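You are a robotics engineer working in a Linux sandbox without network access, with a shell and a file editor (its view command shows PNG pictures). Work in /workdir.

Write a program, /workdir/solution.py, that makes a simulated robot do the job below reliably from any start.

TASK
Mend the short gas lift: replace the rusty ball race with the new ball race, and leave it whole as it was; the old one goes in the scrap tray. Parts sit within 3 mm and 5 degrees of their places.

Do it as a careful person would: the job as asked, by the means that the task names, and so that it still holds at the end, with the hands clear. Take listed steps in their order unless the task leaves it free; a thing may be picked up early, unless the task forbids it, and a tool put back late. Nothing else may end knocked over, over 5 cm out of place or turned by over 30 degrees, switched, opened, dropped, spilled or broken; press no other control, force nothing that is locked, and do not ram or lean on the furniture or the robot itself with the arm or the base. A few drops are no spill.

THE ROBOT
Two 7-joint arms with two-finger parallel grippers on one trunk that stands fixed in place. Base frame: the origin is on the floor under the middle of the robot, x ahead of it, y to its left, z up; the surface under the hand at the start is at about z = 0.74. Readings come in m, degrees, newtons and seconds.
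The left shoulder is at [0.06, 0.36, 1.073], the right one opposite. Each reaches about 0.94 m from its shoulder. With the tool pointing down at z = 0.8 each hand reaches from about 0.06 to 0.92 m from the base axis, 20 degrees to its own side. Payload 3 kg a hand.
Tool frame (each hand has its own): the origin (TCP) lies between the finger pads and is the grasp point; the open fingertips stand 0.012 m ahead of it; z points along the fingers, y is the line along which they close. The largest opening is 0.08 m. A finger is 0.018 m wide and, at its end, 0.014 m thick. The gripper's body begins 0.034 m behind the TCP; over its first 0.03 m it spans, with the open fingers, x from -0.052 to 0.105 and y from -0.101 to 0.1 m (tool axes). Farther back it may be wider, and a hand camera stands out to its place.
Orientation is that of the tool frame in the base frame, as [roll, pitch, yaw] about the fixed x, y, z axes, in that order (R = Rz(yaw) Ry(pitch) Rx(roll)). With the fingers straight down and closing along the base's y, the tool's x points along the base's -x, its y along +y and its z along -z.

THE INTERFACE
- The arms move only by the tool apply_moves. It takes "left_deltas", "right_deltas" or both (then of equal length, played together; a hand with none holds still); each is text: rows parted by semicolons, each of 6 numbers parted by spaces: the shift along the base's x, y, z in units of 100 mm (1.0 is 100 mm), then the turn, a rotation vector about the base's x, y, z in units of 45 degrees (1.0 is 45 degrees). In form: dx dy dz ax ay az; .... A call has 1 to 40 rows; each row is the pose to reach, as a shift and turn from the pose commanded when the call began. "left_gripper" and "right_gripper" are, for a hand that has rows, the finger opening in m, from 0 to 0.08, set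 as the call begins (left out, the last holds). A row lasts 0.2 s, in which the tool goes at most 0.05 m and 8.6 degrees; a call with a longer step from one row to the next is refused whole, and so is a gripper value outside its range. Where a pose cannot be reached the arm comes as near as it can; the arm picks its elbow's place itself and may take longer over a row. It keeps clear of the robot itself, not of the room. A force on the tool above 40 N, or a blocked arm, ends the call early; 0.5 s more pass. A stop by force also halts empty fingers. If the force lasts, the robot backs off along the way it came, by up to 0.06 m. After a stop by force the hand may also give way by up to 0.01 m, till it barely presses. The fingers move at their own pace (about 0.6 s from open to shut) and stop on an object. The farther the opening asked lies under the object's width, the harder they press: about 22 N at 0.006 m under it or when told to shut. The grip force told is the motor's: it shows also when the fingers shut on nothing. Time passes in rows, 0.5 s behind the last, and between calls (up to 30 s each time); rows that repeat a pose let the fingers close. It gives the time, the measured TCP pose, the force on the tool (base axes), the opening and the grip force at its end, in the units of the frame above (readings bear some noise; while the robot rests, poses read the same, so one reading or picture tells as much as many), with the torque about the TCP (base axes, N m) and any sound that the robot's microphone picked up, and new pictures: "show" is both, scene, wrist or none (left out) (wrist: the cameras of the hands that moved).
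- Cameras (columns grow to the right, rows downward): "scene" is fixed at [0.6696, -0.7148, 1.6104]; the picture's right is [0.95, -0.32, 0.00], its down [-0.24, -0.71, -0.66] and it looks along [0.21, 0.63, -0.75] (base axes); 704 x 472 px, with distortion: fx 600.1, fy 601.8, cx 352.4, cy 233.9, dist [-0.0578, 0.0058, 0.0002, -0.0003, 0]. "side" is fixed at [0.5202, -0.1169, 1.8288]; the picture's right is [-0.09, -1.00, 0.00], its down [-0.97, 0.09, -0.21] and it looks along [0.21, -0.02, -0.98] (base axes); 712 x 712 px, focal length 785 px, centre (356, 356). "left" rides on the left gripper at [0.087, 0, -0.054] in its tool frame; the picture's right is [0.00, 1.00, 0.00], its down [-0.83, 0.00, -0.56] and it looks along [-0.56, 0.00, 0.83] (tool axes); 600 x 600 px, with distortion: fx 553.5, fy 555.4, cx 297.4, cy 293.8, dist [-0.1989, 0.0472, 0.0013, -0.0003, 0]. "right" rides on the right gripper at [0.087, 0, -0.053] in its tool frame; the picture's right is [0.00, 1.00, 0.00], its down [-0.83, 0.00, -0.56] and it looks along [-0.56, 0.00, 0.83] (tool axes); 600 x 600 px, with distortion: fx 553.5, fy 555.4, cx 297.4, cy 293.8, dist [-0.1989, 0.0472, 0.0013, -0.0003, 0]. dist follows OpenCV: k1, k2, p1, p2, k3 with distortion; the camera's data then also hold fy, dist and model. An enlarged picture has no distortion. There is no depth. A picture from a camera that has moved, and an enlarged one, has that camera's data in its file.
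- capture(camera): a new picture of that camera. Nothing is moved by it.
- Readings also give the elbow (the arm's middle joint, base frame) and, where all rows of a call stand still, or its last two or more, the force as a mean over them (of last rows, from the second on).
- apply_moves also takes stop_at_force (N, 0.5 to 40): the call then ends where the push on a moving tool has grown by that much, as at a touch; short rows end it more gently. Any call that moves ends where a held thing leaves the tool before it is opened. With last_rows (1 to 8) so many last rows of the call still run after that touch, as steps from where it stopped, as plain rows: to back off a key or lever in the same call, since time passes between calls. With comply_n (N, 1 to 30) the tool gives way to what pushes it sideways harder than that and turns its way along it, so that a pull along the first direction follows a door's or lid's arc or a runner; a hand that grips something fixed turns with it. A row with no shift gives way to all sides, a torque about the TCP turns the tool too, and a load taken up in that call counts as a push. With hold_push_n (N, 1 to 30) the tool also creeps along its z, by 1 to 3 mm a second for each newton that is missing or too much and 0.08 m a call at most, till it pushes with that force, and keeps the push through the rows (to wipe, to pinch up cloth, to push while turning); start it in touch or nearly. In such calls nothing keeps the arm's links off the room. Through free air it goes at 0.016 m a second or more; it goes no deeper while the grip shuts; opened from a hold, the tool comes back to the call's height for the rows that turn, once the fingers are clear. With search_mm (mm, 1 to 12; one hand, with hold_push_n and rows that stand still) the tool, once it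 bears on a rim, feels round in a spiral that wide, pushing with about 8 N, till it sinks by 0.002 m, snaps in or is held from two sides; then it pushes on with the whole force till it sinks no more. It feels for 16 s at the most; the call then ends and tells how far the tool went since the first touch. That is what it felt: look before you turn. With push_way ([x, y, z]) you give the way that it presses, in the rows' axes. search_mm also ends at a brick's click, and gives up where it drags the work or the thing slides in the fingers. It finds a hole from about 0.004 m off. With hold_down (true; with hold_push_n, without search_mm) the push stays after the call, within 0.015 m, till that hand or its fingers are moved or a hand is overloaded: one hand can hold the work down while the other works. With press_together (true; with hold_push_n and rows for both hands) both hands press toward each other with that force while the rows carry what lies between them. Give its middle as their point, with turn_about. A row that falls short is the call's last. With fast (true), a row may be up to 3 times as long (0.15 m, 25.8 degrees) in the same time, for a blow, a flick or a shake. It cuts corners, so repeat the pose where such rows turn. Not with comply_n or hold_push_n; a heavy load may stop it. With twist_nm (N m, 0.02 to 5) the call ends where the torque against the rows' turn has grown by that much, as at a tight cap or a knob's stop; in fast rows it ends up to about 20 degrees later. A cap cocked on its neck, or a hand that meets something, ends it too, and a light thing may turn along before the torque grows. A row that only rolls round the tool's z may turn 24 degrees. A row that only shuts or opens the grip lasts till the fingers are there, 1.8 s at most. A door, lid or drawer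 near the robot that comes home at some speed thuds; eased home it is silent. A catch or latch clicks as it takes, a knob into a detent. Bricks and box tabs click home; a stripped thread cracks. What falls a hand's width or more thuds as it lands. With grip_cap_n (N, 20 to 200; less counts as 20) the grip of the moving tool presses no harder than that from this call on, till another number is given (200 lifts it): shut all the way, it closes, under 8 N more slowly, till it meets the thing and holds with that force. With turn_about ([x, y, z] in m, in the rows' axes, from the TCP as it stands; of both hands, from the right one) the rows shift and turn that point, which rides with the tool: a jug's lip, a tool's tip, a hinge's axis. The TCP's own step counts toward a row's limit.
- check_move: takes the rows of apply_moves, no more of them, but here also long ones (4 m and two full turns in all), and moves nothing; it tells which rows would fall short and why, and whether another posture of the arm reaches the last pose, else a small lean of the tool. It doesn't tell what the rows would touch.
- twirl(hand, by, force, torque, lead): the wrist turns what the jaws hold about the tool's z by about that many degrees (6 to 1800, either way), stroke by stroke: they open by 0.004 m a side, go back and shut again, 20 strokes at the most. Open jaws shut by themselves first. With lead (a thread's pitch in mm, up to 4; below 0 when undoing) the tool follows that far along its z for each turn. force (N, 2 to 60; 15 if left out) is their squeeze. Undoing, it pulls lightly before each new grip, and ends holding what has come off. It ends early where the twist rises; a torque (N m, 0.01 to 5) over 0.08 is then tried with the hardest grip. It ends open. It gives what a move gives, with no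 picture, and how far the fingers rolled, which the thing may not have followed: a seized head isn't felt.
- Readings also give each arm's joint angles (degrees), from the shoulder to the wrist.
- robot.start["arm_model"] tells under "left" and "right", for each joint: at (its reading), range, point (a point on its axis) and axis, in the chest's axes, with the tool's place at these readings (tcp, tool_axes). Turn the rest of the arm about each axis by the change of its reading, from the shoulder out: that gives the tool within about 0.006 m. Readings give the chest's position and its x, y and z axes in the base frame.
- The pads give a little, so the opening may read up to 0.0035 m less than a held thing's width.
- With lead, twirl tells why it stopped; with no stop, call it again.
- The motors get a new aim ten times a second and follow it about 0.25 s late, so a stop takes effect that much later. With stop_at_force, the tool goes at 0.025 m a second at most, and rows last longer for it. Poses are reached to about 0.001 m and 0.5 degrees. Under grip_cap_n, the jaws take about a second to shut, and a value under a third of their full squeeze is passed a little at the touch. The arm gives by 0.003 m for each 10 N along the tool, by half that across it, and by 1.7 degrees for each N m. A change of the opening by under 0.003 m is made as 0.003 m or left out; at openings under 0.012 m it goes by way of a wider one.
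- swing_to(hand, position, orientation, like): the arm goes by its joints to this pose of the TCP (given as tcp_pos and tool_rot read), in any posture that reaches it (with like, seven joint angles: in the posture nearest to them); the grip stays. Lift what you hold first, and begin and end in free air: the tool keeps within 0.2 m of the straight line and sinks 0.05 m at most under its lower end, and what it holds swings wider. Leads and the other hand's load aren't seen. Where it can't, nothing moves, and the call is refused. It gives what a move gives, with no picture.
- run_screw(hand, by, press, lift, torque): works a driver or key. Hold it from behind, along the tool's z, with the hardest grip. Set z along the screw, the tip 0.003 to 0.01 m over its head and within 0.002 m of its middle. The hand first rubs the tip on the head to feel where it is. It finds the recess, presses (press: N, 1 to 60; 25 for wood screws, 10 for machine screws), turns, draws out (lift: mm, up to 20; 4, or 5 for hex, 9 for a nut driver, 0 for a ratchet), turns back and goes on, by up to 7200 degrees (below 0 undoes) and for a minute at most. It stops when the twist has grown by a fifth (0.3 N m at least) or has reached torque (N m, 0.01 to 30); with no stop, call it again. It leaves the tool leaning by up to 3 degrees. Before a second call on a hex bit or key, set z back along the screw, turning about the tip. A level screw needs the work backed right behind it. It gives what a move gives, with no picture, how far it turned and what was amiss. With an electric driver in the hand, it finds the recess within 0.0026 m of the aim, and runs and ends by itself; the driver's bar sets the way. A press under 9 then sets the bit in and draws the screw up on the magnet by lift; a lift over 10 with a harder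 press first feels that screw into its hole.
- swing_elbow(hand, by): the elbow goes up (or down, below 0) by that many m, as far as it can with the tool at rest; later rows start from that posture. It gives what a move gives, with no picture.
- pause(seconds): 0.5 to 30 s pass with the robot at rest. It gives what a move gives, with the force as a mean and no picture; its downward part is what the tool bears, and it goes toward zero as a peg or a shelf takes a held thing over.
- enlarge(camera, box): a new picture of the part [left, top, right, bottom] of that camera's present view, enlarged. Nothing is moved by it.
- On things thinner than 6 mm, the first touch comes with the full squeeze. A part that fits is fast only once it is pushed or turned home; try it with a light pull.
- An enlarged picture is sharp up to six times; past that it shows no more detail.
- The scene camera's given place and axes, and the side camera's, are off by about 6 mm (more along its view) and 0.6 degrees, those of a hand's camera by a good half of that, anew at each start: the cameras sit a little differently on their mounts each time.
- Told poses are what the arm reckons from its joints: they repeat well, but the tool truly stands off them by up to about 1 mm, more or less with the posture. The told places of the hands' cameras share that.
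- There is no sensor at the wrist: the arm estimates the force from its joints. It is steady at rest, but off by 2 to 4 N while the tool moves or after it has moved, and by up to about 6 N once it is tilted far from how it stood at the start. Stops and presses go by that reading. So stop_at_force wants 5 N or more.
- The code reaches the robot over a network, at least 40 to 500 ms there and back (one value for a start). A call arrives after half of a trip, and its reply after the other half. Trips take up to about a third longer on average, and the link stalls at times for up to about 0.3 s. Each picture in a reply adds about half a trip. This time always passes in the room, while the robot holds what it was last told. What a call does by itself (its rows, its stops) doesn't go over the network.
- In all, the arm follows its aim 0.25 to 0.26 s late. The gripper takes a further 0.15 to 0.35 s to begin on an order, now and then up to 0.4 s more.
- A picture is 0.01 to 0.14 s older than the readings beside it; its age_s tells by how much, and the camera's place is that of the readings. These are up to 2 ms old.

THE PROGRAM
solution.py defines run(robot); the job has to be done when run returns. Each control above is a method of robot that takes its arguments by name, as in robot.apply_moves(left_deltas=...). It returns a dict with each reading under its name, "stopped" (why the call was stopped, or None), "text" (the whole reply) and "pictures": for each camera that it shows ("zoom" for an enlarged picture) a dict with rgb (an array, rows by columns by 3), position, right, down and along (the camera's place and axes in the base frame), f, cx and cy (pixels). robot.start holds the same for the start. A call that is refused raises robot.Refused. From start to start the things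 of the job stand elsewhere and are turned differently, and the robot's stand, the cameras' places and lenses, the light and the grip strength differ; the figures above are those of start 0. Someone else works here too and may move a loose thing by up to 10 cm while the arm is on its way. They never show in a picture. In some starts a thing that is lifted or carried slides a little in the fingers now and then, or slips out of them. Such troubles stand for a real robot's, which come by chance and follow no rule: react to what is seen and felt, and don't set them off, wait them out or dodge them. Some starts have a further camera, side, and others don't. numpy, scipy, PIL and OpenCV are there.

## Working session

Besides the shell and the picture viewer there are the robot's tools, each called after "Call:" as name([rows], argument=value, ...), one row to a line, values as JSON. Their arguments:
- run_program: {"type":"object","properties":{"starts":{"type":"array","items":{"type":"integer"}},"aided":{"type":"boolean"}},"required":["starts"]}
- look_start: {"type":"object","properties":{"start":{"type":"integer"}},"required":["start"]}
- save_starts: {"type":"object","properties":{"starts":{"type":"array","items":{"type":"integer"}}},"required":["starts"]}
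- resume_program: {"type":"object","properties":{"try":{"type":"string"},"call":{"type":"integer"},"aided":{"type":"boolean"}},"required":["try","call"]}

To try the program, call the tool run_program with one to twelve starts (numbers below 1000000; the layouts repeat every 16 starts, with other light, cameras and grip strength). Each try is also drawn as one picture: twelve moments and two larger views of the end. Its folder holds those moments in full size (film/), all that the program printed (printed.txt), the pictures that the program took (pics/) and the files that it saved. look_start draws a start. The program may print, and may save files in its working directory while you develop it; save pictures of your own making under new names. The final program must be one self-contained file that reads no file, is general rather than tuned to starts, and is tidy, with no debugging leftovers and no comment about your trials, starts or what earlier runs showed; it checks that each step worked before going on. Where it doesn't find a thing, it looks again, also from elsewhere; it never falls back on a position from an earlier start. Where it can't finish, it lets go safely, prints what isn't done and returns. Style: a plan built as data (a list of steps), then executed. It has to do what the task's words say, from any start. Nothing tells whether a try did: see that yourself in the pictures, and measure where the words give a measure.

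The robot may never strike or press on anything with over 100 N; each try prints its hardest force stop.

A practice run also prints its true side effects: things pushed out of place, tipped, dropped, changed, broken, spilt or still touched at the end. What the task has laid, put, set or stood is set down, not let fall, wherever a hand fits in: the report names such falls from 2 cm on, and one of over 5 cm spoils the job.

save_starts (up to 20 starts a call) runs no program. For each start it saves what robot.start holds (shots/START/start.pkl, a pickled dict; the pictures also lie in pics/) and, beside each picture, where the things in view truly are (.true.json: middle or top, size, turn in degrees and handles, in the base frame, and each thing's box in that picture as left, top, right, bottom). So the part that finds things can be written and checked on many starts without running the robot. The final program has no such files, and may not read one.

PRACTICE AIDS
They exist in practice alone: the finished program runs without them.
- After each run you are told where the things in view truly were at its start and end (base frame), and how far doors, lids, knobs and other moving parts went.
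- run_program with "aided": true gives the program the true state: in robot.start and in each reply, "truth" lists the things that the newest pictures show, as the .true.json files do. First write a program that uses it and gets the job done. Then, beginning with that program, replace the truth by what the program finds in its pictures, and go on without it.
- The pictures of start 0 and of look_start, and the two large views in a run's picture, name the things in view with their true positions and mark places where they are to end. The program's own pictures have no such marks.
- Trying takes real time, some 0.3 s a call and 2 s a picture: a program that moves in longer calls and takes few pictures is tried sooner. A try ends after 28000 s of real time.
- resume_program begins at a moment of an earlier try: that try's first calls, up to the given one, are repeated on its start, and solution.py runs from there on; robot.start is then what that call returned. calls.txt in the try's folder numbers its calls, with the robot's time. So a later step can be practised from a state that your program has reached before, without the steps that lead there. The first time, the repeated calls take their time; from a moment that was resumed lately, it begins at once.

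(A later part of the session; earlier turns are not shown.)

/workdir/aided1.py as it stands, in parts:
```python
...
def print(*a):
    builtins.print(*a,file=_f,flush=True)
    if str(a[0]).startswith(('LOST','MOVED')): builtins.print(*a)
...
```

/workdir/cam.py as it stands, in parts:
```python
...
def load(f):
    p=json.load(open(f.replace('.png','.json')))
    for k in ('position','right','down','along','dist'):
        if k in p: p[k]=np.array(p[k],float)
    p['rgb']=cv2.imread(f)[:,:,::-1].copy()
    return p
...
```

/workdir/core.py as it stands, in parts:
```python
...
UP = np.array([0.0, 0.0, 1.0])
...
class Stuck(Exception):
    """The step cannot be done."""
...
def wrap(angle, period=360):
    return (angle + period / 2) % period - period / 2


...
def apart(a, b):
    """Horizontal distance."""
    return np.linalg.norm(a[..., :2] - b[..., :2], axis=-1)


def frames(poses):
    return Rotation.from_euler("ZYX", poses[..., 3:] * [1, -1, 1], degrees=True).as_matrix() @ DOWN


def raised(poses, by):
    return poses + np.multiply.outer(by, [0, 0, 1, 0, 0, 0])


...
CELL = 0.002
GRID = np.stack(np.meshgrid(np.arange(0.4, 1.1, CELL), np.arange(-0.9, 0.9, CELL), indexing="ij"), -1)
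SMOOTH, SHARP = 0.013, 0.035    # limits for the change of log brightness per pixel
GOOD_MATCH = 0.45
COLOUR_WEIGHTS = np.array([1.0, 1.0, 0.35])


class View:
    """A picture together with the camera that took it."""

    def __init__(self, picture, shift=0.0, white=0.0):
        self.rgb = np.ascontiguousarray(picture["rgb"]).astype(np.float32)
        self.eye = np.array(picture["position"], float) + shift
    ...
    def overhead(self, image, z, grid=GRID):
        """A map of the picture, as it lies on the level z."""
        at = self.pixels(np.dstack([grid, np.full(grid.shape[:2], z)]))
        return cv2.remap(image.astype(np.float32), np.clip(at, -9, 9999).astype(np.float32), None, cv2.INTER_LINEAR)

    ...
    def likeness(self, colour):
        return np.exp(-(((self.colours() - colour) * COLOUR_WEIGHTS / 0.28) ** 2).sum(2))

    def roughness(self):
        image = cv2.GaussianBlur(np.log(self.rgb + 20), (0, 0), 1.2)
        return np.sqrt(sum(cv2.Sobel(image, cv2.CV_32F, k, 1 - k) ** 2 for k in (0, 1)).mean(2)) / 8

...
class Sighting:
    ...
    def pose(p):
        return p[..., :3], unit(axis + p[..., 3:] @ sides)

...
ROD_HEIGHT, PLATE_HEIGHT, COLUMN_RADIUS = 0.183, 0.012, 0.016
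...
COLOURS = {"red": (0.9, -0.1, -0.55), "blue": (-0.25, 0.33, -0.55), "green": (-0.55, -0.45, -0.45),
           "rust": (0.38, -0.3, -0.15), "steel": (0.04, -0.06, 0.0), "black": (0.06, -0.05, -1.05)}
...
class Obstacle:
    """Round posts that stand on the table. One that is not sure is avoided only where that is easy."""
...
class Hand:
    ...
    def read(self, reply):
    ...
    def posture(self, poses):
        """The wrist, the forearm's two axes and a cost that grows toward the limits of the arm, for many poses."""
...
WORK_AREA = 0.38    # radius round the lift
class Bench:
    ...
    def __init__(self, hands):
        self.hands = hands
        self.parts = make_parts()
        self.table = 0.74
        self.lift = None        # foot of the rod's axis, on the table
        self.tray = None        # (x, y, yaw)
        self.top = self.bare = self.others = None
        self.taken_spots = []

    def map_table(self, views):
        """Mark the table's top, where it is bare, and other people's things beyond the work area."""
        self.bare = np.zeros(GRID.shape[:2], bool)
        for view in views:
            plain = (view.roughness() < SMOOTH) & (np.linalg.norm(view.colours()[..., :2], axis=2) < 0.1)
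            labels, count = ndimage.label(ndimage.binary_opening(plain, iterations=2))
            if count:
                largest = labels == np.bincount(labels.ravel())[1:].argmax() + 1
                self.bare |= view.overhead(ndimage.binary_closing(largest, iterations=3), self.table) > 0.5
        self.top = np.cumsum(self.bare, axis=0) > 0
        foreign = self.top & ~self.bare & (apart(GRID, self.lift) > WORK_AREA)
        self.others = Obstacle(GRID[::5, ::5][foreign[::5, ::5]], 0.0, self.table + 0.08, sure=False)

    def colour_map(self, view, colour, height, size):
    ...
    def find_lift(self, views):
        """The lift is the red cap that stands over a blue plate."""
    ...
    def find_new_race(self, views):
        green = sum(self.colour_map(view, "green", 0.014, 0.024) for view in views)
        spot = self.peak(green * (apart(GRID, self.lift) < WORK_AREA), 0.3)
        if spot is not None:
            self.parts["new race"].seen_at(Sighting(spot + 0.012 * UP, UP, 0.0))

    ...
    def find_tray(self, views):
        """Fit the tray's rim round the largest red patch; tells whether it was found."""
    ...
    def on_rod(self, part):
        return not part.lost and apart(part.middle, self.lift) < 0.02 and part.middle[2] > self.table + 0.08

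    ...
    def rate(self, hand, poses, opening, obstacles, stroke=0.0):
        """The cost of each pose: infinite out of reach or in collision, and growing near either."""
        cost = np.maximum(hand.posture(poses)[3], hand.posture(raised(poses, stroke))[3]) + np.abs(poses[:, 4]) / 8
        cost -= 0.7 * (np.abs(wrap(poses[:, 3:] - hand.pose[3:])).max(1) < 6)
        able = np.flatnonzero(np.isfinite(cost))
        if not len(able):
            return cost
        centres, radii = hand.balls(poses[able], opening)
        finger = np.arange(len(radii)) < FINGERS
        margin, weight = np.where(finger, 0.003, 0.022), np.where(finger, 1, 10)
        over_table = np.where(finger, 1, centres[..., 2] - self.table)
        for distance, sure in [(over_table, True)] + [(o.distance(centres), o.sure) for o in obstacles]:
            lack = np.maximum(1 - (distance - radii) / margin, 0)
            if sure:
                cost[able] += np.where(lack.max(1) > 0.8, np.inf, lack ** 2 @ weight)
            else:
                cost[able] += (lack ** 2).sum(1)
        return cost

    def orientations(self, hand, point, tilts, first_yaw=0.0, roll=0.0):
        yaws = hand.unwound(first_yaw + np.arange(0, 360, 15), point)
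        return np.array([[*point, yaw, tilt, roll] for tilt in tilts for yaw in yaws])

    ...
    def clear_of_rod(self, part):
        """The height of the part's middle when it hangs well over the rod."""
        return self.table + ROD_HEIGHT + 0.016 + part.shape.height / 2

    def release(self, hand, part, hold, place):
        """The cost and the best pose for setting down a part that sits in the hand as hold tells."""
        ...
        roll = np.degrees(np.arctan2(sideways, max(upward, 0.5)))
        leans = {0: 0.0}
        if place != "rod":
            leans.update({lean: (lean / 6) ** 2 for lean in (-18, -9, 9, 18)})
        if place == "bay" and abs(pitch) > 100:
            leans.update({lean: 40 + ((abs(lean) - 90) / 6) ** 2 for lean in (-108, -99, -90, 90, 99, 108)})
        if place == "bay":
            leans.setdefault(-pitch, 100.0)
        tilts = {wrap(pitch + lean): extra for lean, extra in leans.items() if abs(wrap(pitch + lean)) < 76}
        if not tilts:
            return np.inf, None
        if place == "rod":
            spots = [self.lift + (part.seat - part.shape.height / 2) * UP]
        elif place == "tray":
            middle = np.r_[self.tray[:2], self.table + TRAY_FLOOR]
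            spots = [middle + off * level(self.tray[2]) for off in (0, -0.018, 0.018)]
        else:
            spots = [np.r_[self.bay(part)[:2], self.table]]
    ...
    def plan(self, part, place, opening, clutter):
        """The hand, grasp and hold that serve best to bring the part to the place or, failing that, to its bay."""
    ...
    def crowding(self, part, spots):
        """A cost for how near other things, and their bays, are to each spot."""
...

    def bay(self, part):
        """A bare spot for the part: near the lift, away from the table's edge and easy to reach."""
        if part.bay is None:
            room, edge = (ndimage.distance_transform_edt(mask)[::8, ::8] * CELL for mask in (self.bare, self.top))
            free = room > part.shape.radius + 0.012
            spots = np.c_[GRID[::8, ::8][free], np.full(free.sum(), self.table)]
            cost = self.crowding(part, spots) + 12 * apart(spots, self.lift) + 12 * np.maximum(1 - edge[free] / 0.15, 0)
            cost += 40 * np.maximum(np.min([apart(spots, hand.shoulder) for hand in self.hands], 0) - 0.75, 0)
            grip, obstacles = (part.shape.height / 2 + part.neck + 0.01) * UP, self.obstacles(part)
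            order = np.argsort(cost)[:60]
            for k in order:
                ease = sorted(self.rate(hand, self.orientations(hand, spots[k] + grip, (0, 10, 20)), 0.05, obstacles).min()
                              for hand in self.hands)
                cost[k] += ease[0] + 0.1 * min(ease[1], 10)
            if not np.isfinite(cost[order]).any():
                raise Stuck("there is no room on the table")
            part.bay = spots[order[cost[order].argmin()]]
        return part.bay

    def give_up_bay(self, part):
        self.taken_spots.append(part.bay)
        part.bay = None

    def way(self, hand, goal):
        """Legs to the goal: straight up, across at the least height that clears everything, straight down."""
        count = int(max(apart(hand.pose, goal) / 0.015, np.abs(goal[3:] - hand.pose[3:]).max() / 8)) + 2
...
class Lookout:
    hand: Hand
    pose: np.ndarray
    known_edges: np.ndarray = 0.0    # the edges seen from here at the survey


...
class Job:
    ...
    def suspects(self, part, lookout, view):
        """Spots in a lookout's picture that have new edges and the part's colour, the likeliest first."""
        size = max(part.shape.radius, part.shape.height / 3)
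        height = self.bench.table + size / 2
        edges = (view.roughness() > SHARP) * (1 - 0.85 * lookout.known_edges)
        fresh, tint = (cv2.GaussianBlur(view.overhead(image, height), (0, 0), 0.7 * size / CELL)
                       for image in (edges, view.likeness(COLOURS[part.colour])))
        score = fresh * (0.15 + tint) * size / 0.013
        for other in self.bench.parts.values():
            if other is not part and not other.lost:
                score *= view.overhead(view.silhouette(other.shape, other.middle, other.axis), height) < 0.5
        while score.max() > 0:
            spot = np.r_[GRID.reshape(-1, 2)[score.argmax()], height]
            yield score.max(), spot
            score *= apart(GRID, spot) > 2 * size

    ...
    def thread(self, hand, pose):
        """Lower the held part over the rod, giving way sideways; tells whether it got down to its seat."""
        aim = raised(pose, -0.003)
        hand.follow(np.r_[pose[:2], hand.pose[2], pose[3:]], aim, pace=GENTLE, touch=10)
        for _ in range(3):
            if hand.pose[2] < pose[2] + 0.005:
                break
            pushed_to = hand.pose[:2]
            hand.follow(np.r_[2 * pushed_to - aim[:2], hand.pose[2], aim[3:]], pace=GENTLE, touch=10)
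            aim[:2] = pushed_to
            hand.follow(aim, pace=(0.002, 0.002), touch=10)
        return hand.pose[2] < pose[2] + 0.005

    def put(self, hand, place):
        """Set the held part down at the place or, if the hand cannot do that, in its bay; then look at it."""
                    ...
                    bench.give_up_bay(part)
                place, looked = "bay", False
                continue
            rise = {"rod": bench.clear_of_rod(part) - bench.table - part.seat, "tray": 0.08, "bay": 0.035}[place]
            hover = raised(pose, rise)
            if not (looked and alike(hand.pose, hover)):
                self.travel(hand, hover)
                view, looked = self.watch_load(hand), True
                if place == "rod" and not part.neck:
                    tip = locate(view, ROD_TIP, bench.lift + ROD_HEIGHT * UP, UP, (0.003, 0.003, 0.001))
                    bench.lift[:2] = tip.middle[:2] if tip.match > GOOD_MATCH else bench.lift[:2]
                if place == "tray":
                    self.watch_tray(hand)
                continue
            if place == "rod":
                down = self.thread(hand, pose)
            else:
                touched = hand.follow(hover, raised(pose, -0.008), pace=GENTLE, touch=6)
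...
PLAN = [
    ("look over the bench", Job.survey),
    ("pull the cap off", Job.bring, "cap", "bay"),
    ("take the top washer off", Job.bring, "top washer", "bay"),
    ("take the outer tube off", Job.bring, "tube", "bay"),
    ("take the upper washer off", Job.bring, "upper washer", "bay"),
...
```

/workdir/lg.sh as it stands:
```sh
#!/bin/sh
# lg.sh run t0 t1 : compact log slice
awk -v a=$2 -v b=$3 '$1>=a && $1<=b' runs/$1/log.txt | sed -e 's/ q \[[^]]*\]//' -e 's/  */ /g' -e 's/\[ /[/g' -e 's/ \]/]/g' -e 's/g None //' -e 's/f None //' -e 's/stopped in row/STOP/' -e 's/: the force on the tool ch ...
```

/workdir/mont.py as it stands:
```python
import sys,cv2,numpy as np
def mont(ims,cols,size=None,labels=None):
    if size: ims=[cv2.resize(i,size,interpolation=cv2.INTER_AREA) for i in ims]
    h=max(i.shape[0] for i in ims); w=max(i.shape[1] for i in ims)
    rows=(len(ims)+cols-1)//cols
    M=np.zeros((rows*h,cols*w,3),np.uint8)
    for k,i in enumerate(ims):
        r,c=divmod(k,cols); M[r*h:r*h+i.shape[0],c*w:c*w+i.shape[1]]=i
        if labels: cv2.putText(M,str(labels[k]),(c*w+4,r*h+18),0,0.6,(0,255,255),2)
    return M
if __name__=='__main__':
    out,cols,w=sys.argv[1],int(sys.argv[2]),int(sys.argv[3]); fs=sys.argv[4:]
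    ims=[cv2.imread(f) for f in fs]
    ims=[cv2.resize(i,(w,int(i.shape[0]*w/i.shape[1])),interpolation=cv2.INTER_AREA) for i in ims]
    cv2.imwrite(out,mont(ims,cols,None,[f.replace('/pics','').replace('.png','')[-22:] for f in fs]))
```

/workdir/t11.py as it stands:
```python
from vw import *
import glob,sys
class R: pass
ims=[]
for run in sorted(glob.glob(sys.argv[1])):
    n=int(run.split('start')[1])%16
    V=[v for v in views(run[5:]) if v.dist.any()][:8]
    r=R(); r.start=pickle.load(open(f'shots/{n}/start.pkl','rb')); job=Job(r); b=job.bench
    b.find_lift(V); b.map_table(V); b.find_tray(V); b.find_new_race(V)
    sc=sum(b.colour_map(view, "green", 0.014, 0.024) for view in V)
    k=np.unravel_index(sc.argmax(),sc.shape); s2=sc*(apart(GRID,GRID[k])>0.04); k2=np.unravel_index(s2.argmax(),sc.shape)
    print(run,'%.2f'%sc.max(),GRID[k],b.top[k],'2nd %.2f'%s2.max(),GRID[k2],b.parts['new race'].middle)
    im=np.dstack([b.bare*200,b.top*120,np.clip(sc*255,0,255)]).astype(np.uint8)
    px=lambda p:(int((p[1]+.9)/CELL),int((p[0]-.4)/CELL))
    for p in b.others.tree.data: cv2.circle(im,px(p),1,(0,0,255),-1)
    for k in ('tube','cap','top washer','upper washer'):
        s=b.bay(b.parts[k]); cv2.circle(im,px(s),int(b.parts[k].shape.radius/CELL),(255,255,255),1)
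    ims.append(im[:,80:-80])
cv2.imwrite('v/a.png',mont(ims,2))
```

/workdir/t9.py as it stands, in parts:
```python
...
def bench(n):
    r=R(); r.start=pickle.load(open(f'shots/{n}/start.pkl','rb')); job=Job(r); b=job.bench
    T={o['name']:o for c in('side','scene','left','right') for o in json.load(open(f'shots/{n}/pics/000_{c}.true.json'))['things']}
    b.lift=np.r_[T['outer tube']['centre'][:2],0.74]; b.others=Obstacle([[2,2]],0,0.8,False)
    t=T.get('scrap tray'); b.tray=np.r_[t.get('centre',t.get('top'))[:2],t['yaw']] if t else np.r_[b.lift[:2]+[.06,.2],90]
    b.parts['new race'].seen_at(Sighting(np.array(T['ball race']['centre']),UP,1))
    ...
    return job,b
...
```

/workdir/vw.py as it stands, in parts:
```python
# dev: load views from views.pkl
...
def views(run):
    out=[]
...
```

View /workdir/v/a.png

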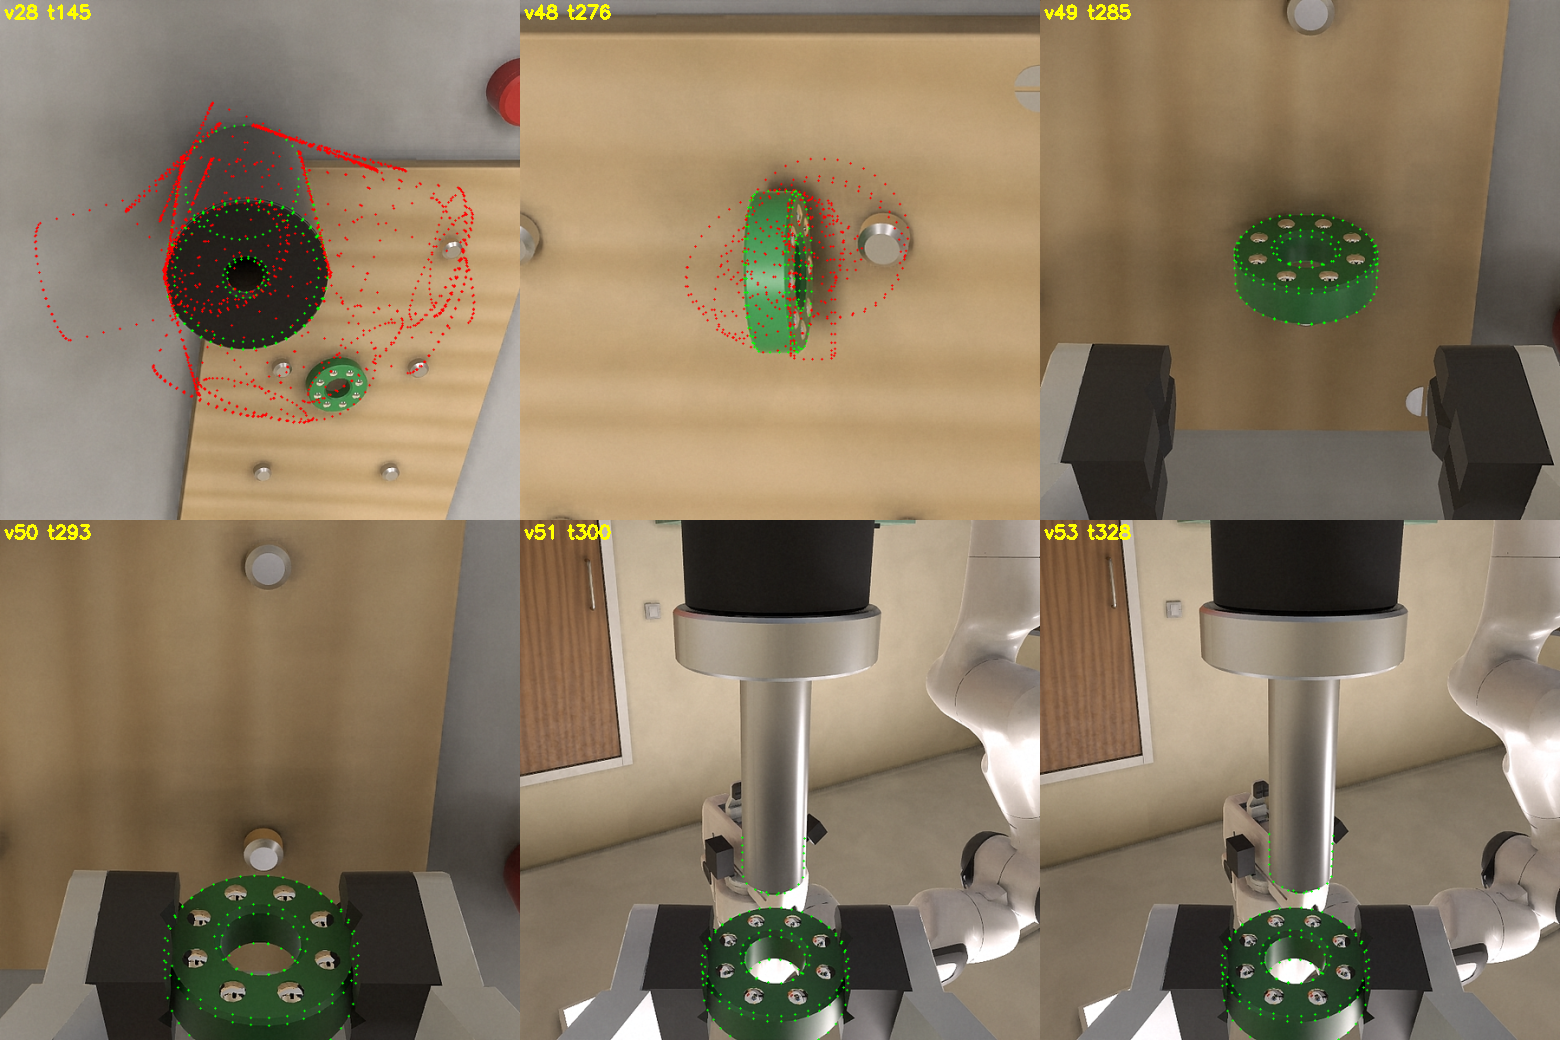

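```bash
cd /workdir && ./lg.sh 010_start7 222 280 150 | grep -v "m 0\.[0-3]" | head -30; echo; ./lg.sh 010_start10 343 425 150 | grep -v "m 0\.[0-3]" | grep -v " n [0-9] " | head -44; grep -A3 "PUT top washer bay\|PUT upper washer bay" runs/010_start{7,10}/log.txt | grep PUT
```

```text
 223.2 r n 11 g 0.0382 [0.6415 -0.2118 0.7942] [-180. -0. 180.] F [0.4, -1.0, 0.1] w 0.038 
 223.2 fit v37 WASHER [0.6411 -0.2118 0.7437] [0. 0. 1.] m 0.80 d [-0.4 0.1 0.2] col [0.05 -0.11 -0.1] TRUE thrust washer err [0.1 -0.8 0.7] tilt 0 0.
 223.2 plan upper washer rod right [0.6411 -0.2118 0.7538 0. 0. 0.] 0.0s
 227.0 r n 12 f 7 [0.6409 -0.2116 0.754] [-180. 0. 180.] F [-0.6, -0.4, 0.8] w 0.038 
 228.3 r n 1 g 0.0 [0.6408 -0.2117 0.7539] [-180. 0. -180.] F [-0.4, 0.6, 0.4] w 0.0257 
 229.4 r n 2 [0.6408 -0.2117 0.7539] [-180. 0. -180.] F [-0.2, 0.6, 0.5] w 0.0257 
 231.1 r n 5 [0.6409 -0.2115 0.7888] [-180. 0. -180.] F [0.0, 0.1, -0.7] w 0.0 STOP 5 (right hand): the held thing left the tool; the commanded pose i
 231.1 SETBACK the part slipped out of the fingers
 232.4 r n 1 g 0.01 [0.6409 -0.2115 0.7889] [-180. 0. -180.] F [0.1, 0.2, -0.6] w 0.01 
 233.9 r n 4 [0.6405 -0.2112 0.829] [-180. 0. -180.] F [-0.1, 0.4, -0.6] w 0.01 
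 233.9 SEARCH upper washer [0.6409 -0.2115 0.7888]
 240.0 r n 13 g 0.08 [0.5697 -0.0997 1.0998] [180. 0. -180.] F [-0.6, -0.5, -0.9] w 0.0798 
 240.0 suspect v38 0.474 [0.746 -0.004 0.747]
 240.0 fit v39 WASHER [0.7519 0.0084 0.7449] [0. 0. 1.] m 0.70 d [7.7 13. -4.9] col [0.04 -0.08 0.05] TRUE thrust washer err [-0.1 -2.6 1.9] tilt 0 0.
 240.0 suspect v38 0.414 [0.65 -0.188 0.747]
 240.0 fit v40 WASHER [0.6552 -0.1927 0.7441] [0. 0. 1.] m 0.68 d [6.3 -5.3 -5.6] col [0.02 -0.03 0.03] TRUE thrust washer err [1.2 -2.7 1.1] tilt 180
 240.0 suspect v38 0.327 [0.706 -0.072 0.747]
 240.0 found upper washer [0.6552 -0.1927 0.7441] [0. 0. 1.] 3s
 240.0 TAKE upper washer rod [0.6552 -0.1927 0.7441] [0. 0. 1.]
 240.0 plan upper washer rod right [0.6552 -0.1927 0.7543 30. 0. 0.] 0.0s
 247.6 r n 14 g 0.0382 [0.656 -0.193 0.7942] [-180. 0. -150.] F [-0.5, 0.1, 1.0] w 0.038 
 247.6 fit v41 WASHER [0.6541 -0.1913 0.7438] [0. 0. 1.] m 0.78 d [-1.1 1.4 -0.3] col [0.05 -0.1 -0.06] TRUE thrust washer err [0.1 -1.3 0.8] tilt 180
 247.6 plan upper washer rod right [0.6541 -0.1913 0.7546 -30. -5. 0.] 0.1s
 253.4 r n 22 g 0.0382 [0.6535 -0.1916 0.7942] [180. -5. 150.] F [-1.1, 0.3, 0.6] w 0.038 
 253.4 fit v42 WASHER [0.6536 -0.1906 0.7439] [0. 0. 1.] m 0.76 d [-0.6 0.7 0.1] col [0.05 -0.12 -0.2] TRUE thrust washer err [-0.4 -0.6 0.9] tilt 180
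 253.4 plan upper washer rod right [0.6536 -0.1906 0.7552 -30. -10. 0.] 0.1s
 257.3 r n 12 f 7 [0.6539 -0.1905 0.7614] [-180. -10. 150.] F [0.1, -0.3, 1.0] w 0.038 STOP 12 (right hand) touch
 257.3 SETBACK a finger met something
 258.4 r n 1 g 0.048 [0.6538 -0.1905 0.7613] [-180. -10. 150.] F [0.3, 0.3, 0.3] w 0.048 
 259.9 r n 4 [0.6541 -0.1905 0.801] [-180. -10. 150.] F [0.7, -0.4, 0.0] w 0.048 

 343.8 suspect v55 0.434 [0.732 -0.206 0.7471]
 343.8 fit v56 WASHER [0.736 -0.2156 0.7496] [0.01 0.36 0.93] m 0.73 d [5.7 -10.3 -0.2] col [0.04 -0.08 0.04] TRUE thrust washer err [-0. -0.6 1.6] ti
 343.8 suspect v55 0.295 [0.822 -0.15 0.7471]
 343.8 suspect v55 0.100 [0.71 -0.222 0.7471]
 343.8 found top washer [0.736 -0.2156 0.7496] [0.01 0.36 0.93] 1s
 343.8 TAKE top washer rod [0.736 -0.2156 0.7496] [0.0053 0.3641 0.9314]
 343.8 plan top washer rod right [0.736 -0.2156 0.7569 -90.8403 -20. 0.] 0.1s
 350.8 r n 23 g 0.0382 [0.7367 -0.216 0.7966] [180. -20. 90.] F [-0.8, 0.1, 0.3] w 0.0382 
 350.8 fit v57 WASHER [0.7357 -0.2143 0.7481] [0.01 0.36 0.93] m 0.75 d [-0.2 1.3 -1.6] col [0.02 -0.02 -0.35] TRUE thrust washer err [-0.3 0.7 0.1] t
 350.8 plan top washer rod right [0.7357 -0.2143 0.7553 -90.8403 -20. 0.] 0.1s
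 354.6 r n 12 f 7 [0.7349 -0.2145 0.7546] [180. -20. 89.] F [0.3, -0.3, 2.0] w 0.0382 
 358.6 PUT top washer rod bay [0.768 -0.404 0.7394]
 358.6 fit v58 WASHER [0.7347 -0.2137 0.7831] [0.01 0.36 0.93] m 0.71 d [0.2 0.8 0.4] col [0.03 -0.06 -0.63] TRUE thrust washer err [-0.3 0.3 0.1] til
 363.6 r n 18 [0.6668 -0.1268 0.9485] [180. -41. 150.] F [-1.6, 0.2, -1.3] w 0.0246 
 363.6 fit v59 WASHER [0.6649 -0.1249 0.9424] [-0. 0. 1.] m 0.69 d [0.8 0.1 -0.] col [0.01 0.01 -0.42] TRUE thrust washer err [-0.1 0.1 0.4] tilt 179 
 367.2 r n 11 f 10 [0.6666 -0.1266 0.9198] [180. -41. 150.] F [0.5, 0.3, 1.6] w 0.0246 STOP 11 (right hand) touch
 367.2 thread True [0.9 0.3 4.9] [0.5 0.3 1.6]
 369.7 fit v60 WASHER [0.6653 -0.1247 0.9096] [-0.25 0.18 0.95] m 0.62 d [0.6 -0. -4.1] col [0.01 0. -0.24] TRUE thrust washer err [0.3 0.3 1.6] tilt 
 369.7 TAKE top washer rod [0.6653 -0.1247 0.9096] [-0.2514 0.1767 0.9516]
 369.7 plan top washer rod right [0.6653 -0.1247 0.9157 -20.1108 0. 0.] 0.1s
 373.5 r n 10 g 0.0452 [0.6653 -0.1244 0.9562] [-180. -0. 160.] F [0.5, -0.8, 1.3] w 0.0456 
 373.5 fit v61 WASHER [0.6646 -0.1249 0.9088] [-0. 0.01 1.] m 0.58 d [-0.7 -0.2 -0.8] col [0.04 -0.09 -0.1] TRUE thrust washer err [-0.4 0.1 0.8] tilt
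 373.5 plan top washer rod right [0.6646 -0.1249 0.9188 -15. 0. 0.] 0.0s
 377.2 r n 12 f 7 [0.6649 -0.1251 0.9182] [-180. 0. 165.] F [1.4, 0.5, 1.0] w 0.0456 
 381.5 PUT top washer rod bay [0.768 -0.404 0.7394]
 381.5 fit v62 WASHER [0.6649 -0.1249 0.9427] [-0. 0.01 1.] m 0.73 d [0.1 0.2 0.4] col [0.05 -0.1 -0.17] TRUE thrust washer err [-0.1 0.1 -0.3] tilt 1
 382.9 fit v63 WASHER [0.6649 -0.1248 0.9428] [-0. 0.01 1.] m 0.73 d [0. 0. -0.3] col [0.05 -0.1 -0.13] TRUE thrust washer err [-0.1 0.2 -0.2] tilt 18
 382.9 fit v63 ROD_TIP [0.6639 -0.1247 0.9238] [0. 0. 1.] m 0.65 d [-0.7 0.2 0.5] col [0.05 -0.07 -0.14] 0.0s
 386.7 r n 11 f 10 [0.6647 -0.1252 0.9179] [180. -0. 165.] F [0.8, -1.5, 1.9] w 0.0257 STOP 11 (right hand) touch
 386.7 thread True [0.8 -0.2 -0.8] [0.8 -1.5 1.9]
 389.2 fit v64 WASHER [0.6643 -0.1249 0.9087] [0. 0. 1.] m 0.58 d [-0.4 0.1 0.8] col [0.04 -0.09 -0.11] TRUE thrust washer err [-0.7 0.1 0.7] tilt 180
 389.2 ==== STEP bring ('cap', 'rod')
 389.2 TAKE cap rod [0.6878 -0.3863 0.7467] [0. 0. 1.]
 389.2 plan cap rod right [0.6878 -0.3863 0.7529 -15. 0. 0.] 0.0s
 393.8 r n 15 g 0.033 [0.6876 -0.386 0.7926] [180. 0. 165.] F [2.1, -0.4, -0.1] w 0.0327 
 393.8 fit v65 CAP [0.6875 -0.3864 0.7471] [0. 0. 1.] m 0.63 d [-0.2 -0.1 0.4] col [0.86 -0.09 -0.76] TRUE retaining cap err [0.5 -0.4 0.1] tilt 0 0.3
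 393.8 plan cap rod right [0.6875 -0.3864 0.7533 30. 0. 0.] 0.0s
 398.9 r n 19 g 0.033 [0.6879 -0.3871 0.7938] [-180. 0. -150.] F [1.0, -1.2, 2.2] w 0.0327 
 398.9 fit v66 CAP [0.6882 -0.386 0.7472] [0. 0. 1.] m 0.63 d [0.7 0.4 0.1] col [0.85 -0.11 -0.82] TRUE retaining cap err [1.2 0. 0.2] tilt 0 0.3s
 398.9 plan cap rod right [0.6882 -0.386 0.7534 30. 0. 0.] 0.0s
 402.6 r n 12 f 7 [0.6872 -0.3854 0.7603] [-180. 0. -150.] F [0.3, 0.2, 1.9] w 0.0327 STOP 12 (right hand) touch
 402.6 SETBACK a finger met something
 405.4 TAKE cap rod [0.6882 -0.386 0.7472] [0. 0. 1.]
 405.4 plan cap rod right [0.6882 -0.386 0.7534 -0. 0. 0.] 0.0s
runs/010_start7/log.txt:  82.4 PUT top washer bay bay [0.752  0.012  0.7394]
runs/010_start7/log.txt: 141.6 PUT upper washer bay bay [ 0.64   -0.212   0.7396]
runs/010_start10/log.txt:  72.9 PUT top washer bay bay [ 0.768  -0.404   0.7394]
runs/010_start10/log.txt: 126.0 PUT upper washer bay bay [ 0.72   -0.452   0.7396]
```

```bash
cd /workdir && python3 - <<'EOF'
s=open('core.py').read()
def rep(a,b,n=1):
    global s
    assert s.count(a)==n,(s.count(a),a)
    s=s.replace(a,b)
rep('''        self.top = self.bare = self.others = None
''','''        self.top = self.bare = self.foreign = self.others = None
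''')
rep('''        """Mark the table's top, where it is bare, and other people's things beyond the work area."""''',
    '''        """Mark the table's top, where it is bare, and the things on it that reach beyond the work area."""''')
rep('''        foreign = self.top & ~self.bare & (apart(GRID, self.lift) > WORK_AREA)
        self.others = Obstacle(GRID[::5, ::5][foreign[::5, ::5]], 0.0, self.table + 0.08, sure=False)
''','''        things, _ = ndimage.label(ndimage.binary_opening(self.top & ~self.bare, np.ones((3, 3)), iterations=11))
        self.foreign = (things > 0) & np.isin(things, things[apart(GRID, self.lift) > WORK_AREA])
        self.others = Obstacle(GRID[::5, ::5][self.foreign[::5, ::5]], 0.0, self.table + 0.08, sure=False)
''')
a=s.index('    def bay(self, part):'); b=s.index('    def give_up_bay')
s=s[:a]+'''    def bay(self, part):
        """A bare spot for the part: near the lift, away from the table's edge, easy to reach over level ground."""
        if part.bay is None:
            room, edge = (ndimage.distance_transform_edt(mask) * CELL for mask in (self.bare, self.top))
            room -= part.shape.radius
            free = (room > 0.012) & (np.indices(room.shape) % 8 == 0).all(0)
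            spots = np.c_[GRID[free], np.full(free.sum(), self.table)]
            ways = np.linspace(self.lift, spots, 20)
            under = room[tuple(np.rint((ways[..., :2] - GRID[0, 0]) / CELL).astype(int).transpose(2, 0, 1))]
            bumpy = ((under < 0) & (apart(ways, self.lift) > 0.1)).mean(0) * apart(spots, self.lift)
            cost = self.crowding(part, spots) + 12 * apart(spots, self.lift) + (150 if part.neck else 15) * bumpy
            cost += 12 * np.maximum(1 - edge[free] / 0.15, 0) + 6 * np.maximum(1 - room[free] / 0.035, 0)
            cost += 40 * np.maximum(np.min([apart(spots, hand.shoulder) for hand in self.hands], 0) - 0.76, 0)
            grip, obstacles = (part.shape.height / 2 + part.neck + 0.01) * UP, self.obstacles(part)
            order = np.argsort(cost)[:60]
            for k in order:
                ease = sorted(self.rate(hand, self.orientations(hand, spots[k] + grip, (0, 10, 20)), 0.05, obstacles).min()
                              for hand in self.hands)
                cost[k] += ease[0] + 0.1 * min(ease[1], 10)
            if not np.isfinite(cost[order]).any():
                raise Stuck("there is no room on the table")
            part.bay = spots[order[cost[order].argmin()]]
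        return part.bay

'''+s[b:]
rep('''        tilts = {wrap(pitch + lean): extra for lean, extra in leans.items() if abs(wrap(pitch + lean)) < 76}
''','''        tilts = {wrap(pitch + lean): extra for lean, extra in leans.items() if abs(wrap(pitch + lean)) < 82}
''')
rep('''        cost = np.maximum(hand.posture(poses)[3], hand.posture(raised(poses, stroke))[3]) + np.abs(poses[:, 4]) / 8
''','''        cost = np.maximum(hand.posture(poses)[3], hand.posture(raised(poses, stroke))[3])
        cost += np.abs(poses[:, 4]) / 8 + (np.maximum(np.abs(poses[:, 4]) - 65, 0) / 4) ** 2
''')
rep('''        """Lower the held part over the rod, giving way sideways; tells whether it got down to its seat."""
        aim = raised(pose, -0.003)
''','''        """Lower the held part over the rod, giving way sideways; tells whether it got on and near its seat."""
        engaged = ROD_HEIGHT - hand.load.seat + hand.load.shape.height / 2
        aim, near = raised(pose, -0.003), pose[2] + min(engaged - 0.0045, 0.012)
''')
rep('''            if hand.pose[2] < pose[2] + 0.005:
                break
''','''            if hand.pose[2] < near:
                break
''')
rep('''        return hand.pose[2] < pose[2] + 0.005

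''','''        return hand.pose[2] < near

''')
rep('''                if place == "rod" and not part.neck:
''','''                if place == "rod" and not part.neck and abs(pose[4]) < 30:
''')
rep('''        edges = (view.roughness() > SHARP) * (1 - 0.85 * lookout.known_edges)
        fresh, tint = (cv2.GaussianBlur(view.overhead(image, height), (0, 0), 0.7 * size / CELL)
                       for image in (edges, view.likeness(COLOURS[part.colour])))
        score = fresh * (0.15 + tint) * size / 0.013
''','''        edges = view.roughness() > SHARP
        fresh, old, tint = (cv2.GaussianBlur(view.overhead(image, height), (0, 0), 0.7 * size / CELL)
                            for image in (edges & ~lookout.known_edges, edges, view.likeness(COLOURS[part.colour])))
        score = (0.85 * fresh + 0.15 * old * ~self.bench.foreign) * (0.15 + tint) * size / 0.013
''')
rep("known_edges: np.ndarray = 0.0    #","known_edges: np.ndarray = None    #")
open('core.py','w').write(s)
s=open('t11.py').read()
s=s.replace("cv2.imwrite('v/a.png',mont(ims,2))","cv2.imwrite('v/a.png',mont(ims,4,(444,210)))").replace("    print(run,","    if 0: print(run,")
open('t11.py','w').write(s)
EOF
python3 t11.py 'runs/0[01][09]_*'; grep "suspect\|m 0\.[4-9]" runs/010_start13/log.txt | awk '$1>115' | cut -c1-120 | head -40
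```

```text
 120.3    suspect v20 0.383 [0.726  0.06   0.7569]
 120.3    suspect v20 0.133 [0.78   0.11   0.7569]
 120.3    suspect v20 0.107 [1.098  0.01   0.7569]
 132.5    suspect v23 0.095 [ 1.098  -0.444   0.7569]
 132.5    suspect v23 0.090 [1.098  0.034  0.7569]
 132.5    suspect v23 0.086 [ 0.688  -0.398   0.7569]
 139.3    suspect v24 0.341 [0.722  0.     0.7569]
 139.3     fit v25 TUBE [0.7342 0.0358 0.7717] [0.55 0.83 0.09] m 0.41 d [20.3 32.5  1.4] col [-0.   -0.    0.01] TRUE r
 139.3     fit v25 TUBE [ 0.6833 -0.0047  0.7758] [-0.    0.92 -0.38] m 0.46 d [-30.6  -8.    5.5] col [-0.01  0.01 -0.3
 139.3    suspect v24 0.122 [0.778  0.146  0.7569]
 139.3    suspect v24 0.113 [1.098  0.38   0.7569]
 153.8    suspect v27 0.126 [ 0.986  -0.586   0.7569]
 153.8    suspect v27 0.116 [ 0.998  -0.516   0.7569]
 153.8    suspect v27 0.101 [ 0.892  -0.552   0.7569]
 164.0    suspect v29 0.202 [ 0.672  -0.012   0.7569]
 164.0     fit v30 TUBE [0.668  0.0131 0.7619] [ 1.   -0.01 -0.06] m 0.61 d [-3.  18.4 -8.3] col [-0.2   0.27 -0.42] TRU
 164.0     fit v30 TUBE [0.6613 0.0258 0.7707] [-0.    0.96 -0.27] m 0.46 d [-9.7 31.1  0.4] col [-0.21  0.28 -0.47] TRU
 164.0     fit v30 TUBE [0.6582 0.0132 0.7619] [-0.99  0.   -0.17] m 0.53 d [-12.8  18.5  -8.4] col [-0.2   0.27 -0.41] 
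 164.0     fit v30 TUBE [0.6853 0.0213 0.7668] [-0.   -0.96  0.28] m 0.54 d [14.3 26.7 -3.4] col [-0.23  0.28 -0.54] TRU
 164.0    suspect v29 0.103 [0.788  0.152  0.7569]
 164.0    suspect v29 0.087 [1.014  0.008  0.7569]
 172.0    suspect v31 0.147 [0.792  0.158  0.7569]
 172.0    suspect v31 0.084 [1.098  0.648  0.7569]
 172.0    suspect v31 0.071 [1.     0.102  0.7569]
 182.3    suspect v33 0.170 [ 0.938  -0.9     0.7569]
 182.3    suspect v33 0.139 [ 1.006  -0.672   0.7569]
 182.3    suspect v33 0.124 [ 0.964  -0.834   0.7569]
 182.3     fit v36 TUBE [ 0.9373 -0.8314  0.7706] [ 0.54  0.84 -0.  ] m 0.51 d [-10.5  -5.1   0.3] col [ 0.06 -0.07 -1.4
 182.3     fit v36 TUBE [ 0.9172 -0.8288  0.7749] [-0.56 -0.83 -0.  ] m 0.44 d [-30.6  -2.5   4.7] col [ 0.06 -0.08 -1.4
 182.3     fit v36 TUBE [ 0.9525 -0.8009  0.7625] [-0.   -0.94  0.34] m 0.49 d [ 4.7 25.4 -7.8] col [ 0.06 -0.08 -1.32] 
```

View /workdir/v/a.png

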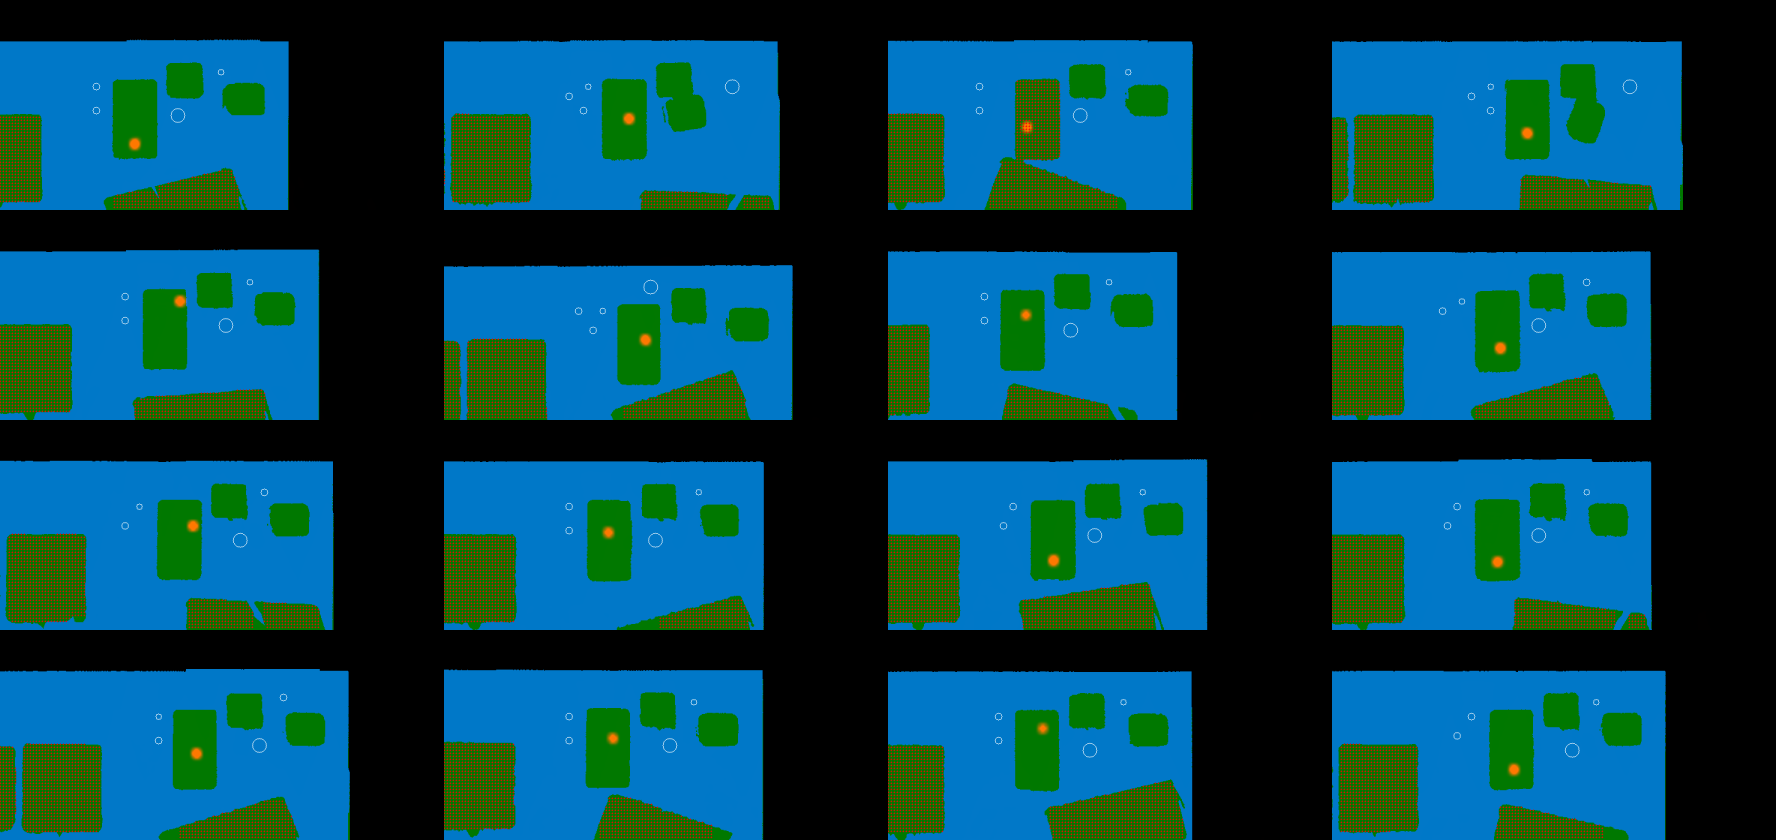

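```bash
cd /workdir && python3 - <<'EOF'
s=open('core.py').read()
def rep(a,b,n=1):
    global s
    assert s.count(a)==n,(s.count(a),a)
    s=s.replace(a,b)
rep('''        things, _ = ndimage.label(ndimage.binary_opening(self.top & ~self.bare, np.ones((3, 3)), iterations=11))
        self.foreign = (things > 0) & np.isin(things, things[apart(GRID, self.lift) > WORK_AREA])
''','''        things = self.top & ~self.bare
        cores, _ = ndimage.label(inland(things) > 0.025)
        distant = (cores > 0) & np.isin(cores, cores[apart(GRID, self.lift) > WORK_AREA])
        self.foreign = things & (inland(~distant) < 0.04)
''')
rep('''            room, edge = (ndimage.distance_transform_edt(mask) * CELL for mask in (self.bare, self.top))
            room -= part.shape.radius
''','''            room, edge = inland(self.bare) - part.shape.radius, inland(self.top)
''')
rep('''COLOUR_WEIGHTS = np.array([1.0, 1.0, 0.35])

''','''COLOUR_WEIGHTS = np.array([1.0, 1.0, 0.35])


def inland(area):
    """How far each cell of the grid lies inside an area."""
    return ndimage.distance_transform_edt(area) * CELL

''')
rep('''            cost = self.crowding(part, spots) + 12 * apart(spots, self.lift) + (150 if part.neck else 15) * bumpy
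            cost += 12 * np.maximum(1 - edge[free] / 0.15, 0) + 6 * np.maximum(1 - room[free] / 0.035, 0)
''','''            brink = np.maximum(1 - edge[free] / 0.15, 0)
            cost = 150 * bumpy + 24 * brink if part.neck else 15 * bumpy + 12 * brink
            cost += self.crowding(part, spots) + 12 * apart(spots, self.lift) + 6 * np.maximum(1 - room[free] / 0.035, 0)
''')
open('core.py','w').write(s)
EOF
cat > t12.py <<'EOF'
# offline: play the whole plan's grasps and releases from survey views, print costs
from vw import *
import glob,sys
class R: pass
for run in sorted(glob.glob(sys.argv[1])):
    n=int(run.split('start')[1])%16
    V=[v for v in views(run[5:]) if v.dist.any()][:8]
    r=R(); r.start=pickle.load(open(f'shots/{n}/start.pkl','rb')); job=Job(r); b=job.bench
    b.find_lift(V); b.map_table(V); b.find_tray(V); b.find_new_race(V); b.bay(b.parts['tube'])
    out=[]
    for _,f,*a in PLAN:
        if f is not Job.bring: continue
        p=b.parts[a[0]]; op=2*p.shape.radius+0.018
        h,g,hold=b.plan(p,a[1],op,[]); on=b.on_rod(p)
        c0=b.rate(h,g[None],op,b.obstacles(p,not on),b.clear_of_rod(p)-p.middle[2] if on else .04)[0]
        c,q=b.release(h,p,hold,a[1]); h.pose=q
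        p.middle=q[:3]+frames(q)@hold.middle
        out.append('%s%d/%d>%d/%d:%.0f'%(h.side[0],g[3],g[4],q[3],q[4],c+c0))
    print(n,(b.parts['tube'].bay-b.lift)[:2].round(2),b.foreign[tuple(((b.lift[:2]+[.1,-.16]-GRID[0,0])/CELL).astype(int))],' '.join(out))
EOF
python3 t12.py 'runs/0[01][09]_*'
```

```text
0 [ 0.12 -0.02] False r0/0>45/0:0 r45/0>0/0:-0 r0/0>15/0:-0 r15/0>15/0:-1 l0/0>0/0:1 r0/15>15/15:6 r0/0>15/0:0 r15/0>15/0:-1 r15/0>15/0:-1 r45/0>15/0:-0
1 [0.02 0.19] False r0/0>0/0:-1 r0/0>0/0:-1 l0/0>0/0:-1 r0/0>0/0:-1 l-29/-15>60/-15:8 r0/0>0/0:1 r0/0>0/0:-1 l-15/0>-29/0:0 r0/0>0/0:-1 r0/0>0/0:-1
11 [ 0.12 -0.03] False r0/0>45/0:-0 r45/0>0/0:-0 r0/0>15/0:0 r15/0>14/0:-1 l0/0>0/0:-0 r14/0>15/0:-0 r14/0>15/0:-1 r15/0>15/0:-1 r15/0>15/0:-1 r45/0>15/0:-0
3 [0.02 0.17] False r0/0>0/0:-1 r0/0>0/0:-1 l0/0>0/0:-1 r0/0>0/0:-1 l-30/-20>74/-20:9 r15/20>30/20:6 r0/0>30/0:0 l-14/0>-30/0:0 r30/0>30/0:-1 r29/0>30/0:-1
4 [0.12 0.04] False l0/0>-30/0:0 r0/0>0/0:-1 l-29/5>-30/5:2 r0/0>0/0:-1 l-29/0>-30/0:-1 r-15/0>0/0:0 r0/0>0/0:-1 l-30/5>-29/5:2 r0/0>0/0:-1 l-30/0>-29/0:-1
8 [0.13 0.03] False r30/5>0/5:1 r30/5>0/5:1 l-30/15>-14/15:5 r30/5>0/5:1 l-30/0>0/0:0 r15/20>30/20:6 r0/5>30/5:2 l-14/15>-30/15:5 r30/5>30/5:1 r30/5>30/5:1
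10 [ 0.13 -0.01] False r0/0>45/0:0 r45/0>0/0:-0 r0/0>30/0:1 r30/0>29/0:-1 l0/0>0/0:1 r30/0>30/0:-1 r29/0>30/0:-1 r30/0>30/0:-0 r30/0>30/0:-1 r45/0>30/0:-0
12 [ 0.12 -0.03] False r0/0>0/0:-1 r0/0>45/0:-0 r45/5>30/5:1 r30/0>30/0:-1 l0/0>0/0:-1 r14/15>30/15:5 r0/0>30/0:0 r30/5>30/5:0 r45/0>30/0:-1 r29/0>30/0:-1
13 [0.13 0.04] False r0/0>0/0:-1 l0/0>-30/0:0 l-30/5>-29/5:1 r0/0>0/0:-1 l-30/0>-29/0:-1 r0/0>0/0:-1 r0/0>0/0:-1 l-29/5>-30/5:1 l-30/0>-30/0:-1 r0/0>0/0:-1
14 [ 0.13 -0.02] False r0/0>45/0:-0 r45/0>44/0:-0 r30/10>30/10:3 r30/0>0/0:0 l0/0>0/0:-1 r0/0>0/0:-1 r0/0>0/0:-1 r30/10>30/10:3 r0/0>30/0:0 r45/0>30/0:-1
15 [ 0.12 -0.03] False r0/0>45/0:-0 r45/0>45/0:-0 r45/5>45/5:1 r45/0>45/0:-0 l0/0>0/0:-1 r15/15>30/15:6 r0/0>30/0:0 r30/5>30/5:0 r30/0>30/0:-1 r45/0>30/0:-1
2 [ 0.12 -0.03] False r0/0>45/0:-0 r45/0>44/0:-0 r45/5>44/5:1 r45/0>45/0:-0 l0/0>0/0:-1 r15/15>30/15:7 r0/0>30/0:0 r29/5>30/5:0 r29/0>30/0:-1 r45/0>30/0:-1
5 [0.12 0.05] False r0/0>0/0:-1 l0/0>-14/0:-0 l-15/0>-15/0:-1 r0/0>0/0:-1 l-15/0>-15/0:-1 r15/10>30/10:3 r15/0>30/0:0 l-15/0>-15/0:-1 l-14/0>-15/0:-1 r30/0>30/0:-1
6 [0.12 0.04] False l0/0>-29/0:0 r0/0>0/0:-1 l-30/5>-30/5:2 r0/0>0/0:-1 l-30/0>-29/0:-1 r0/0>0/0:-1 r0/0>0/0:-1 l-30/5>-30/5:2 r0/0>0/0:-1 l-29/0>-30/0:-1
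7 [0.13 0.01] False r0/0>44/0:0 r45/0>0/0:-0 r0/5>30/5:2 r30/0>30/0:-1 l0/0>0/0:-0 r30/0>30/0:-1 r30/0>30/0:-1 r30/5>30/5:1 r30/0>30/0:-1 r44/0>30/0:-0
9 [0.13 0.04] False l0/0>-29/0:0 r0/0>0/0:-1 l-30/5>-29/5:1 r0/0>0/0:-1 l-30/0>-29/0:-1 r15/20>30/20:7 r0/0>30/0:0 l-29/5>-30/5:1 r30/0>30/0:-1 l-29/0>-30/0:-1
```

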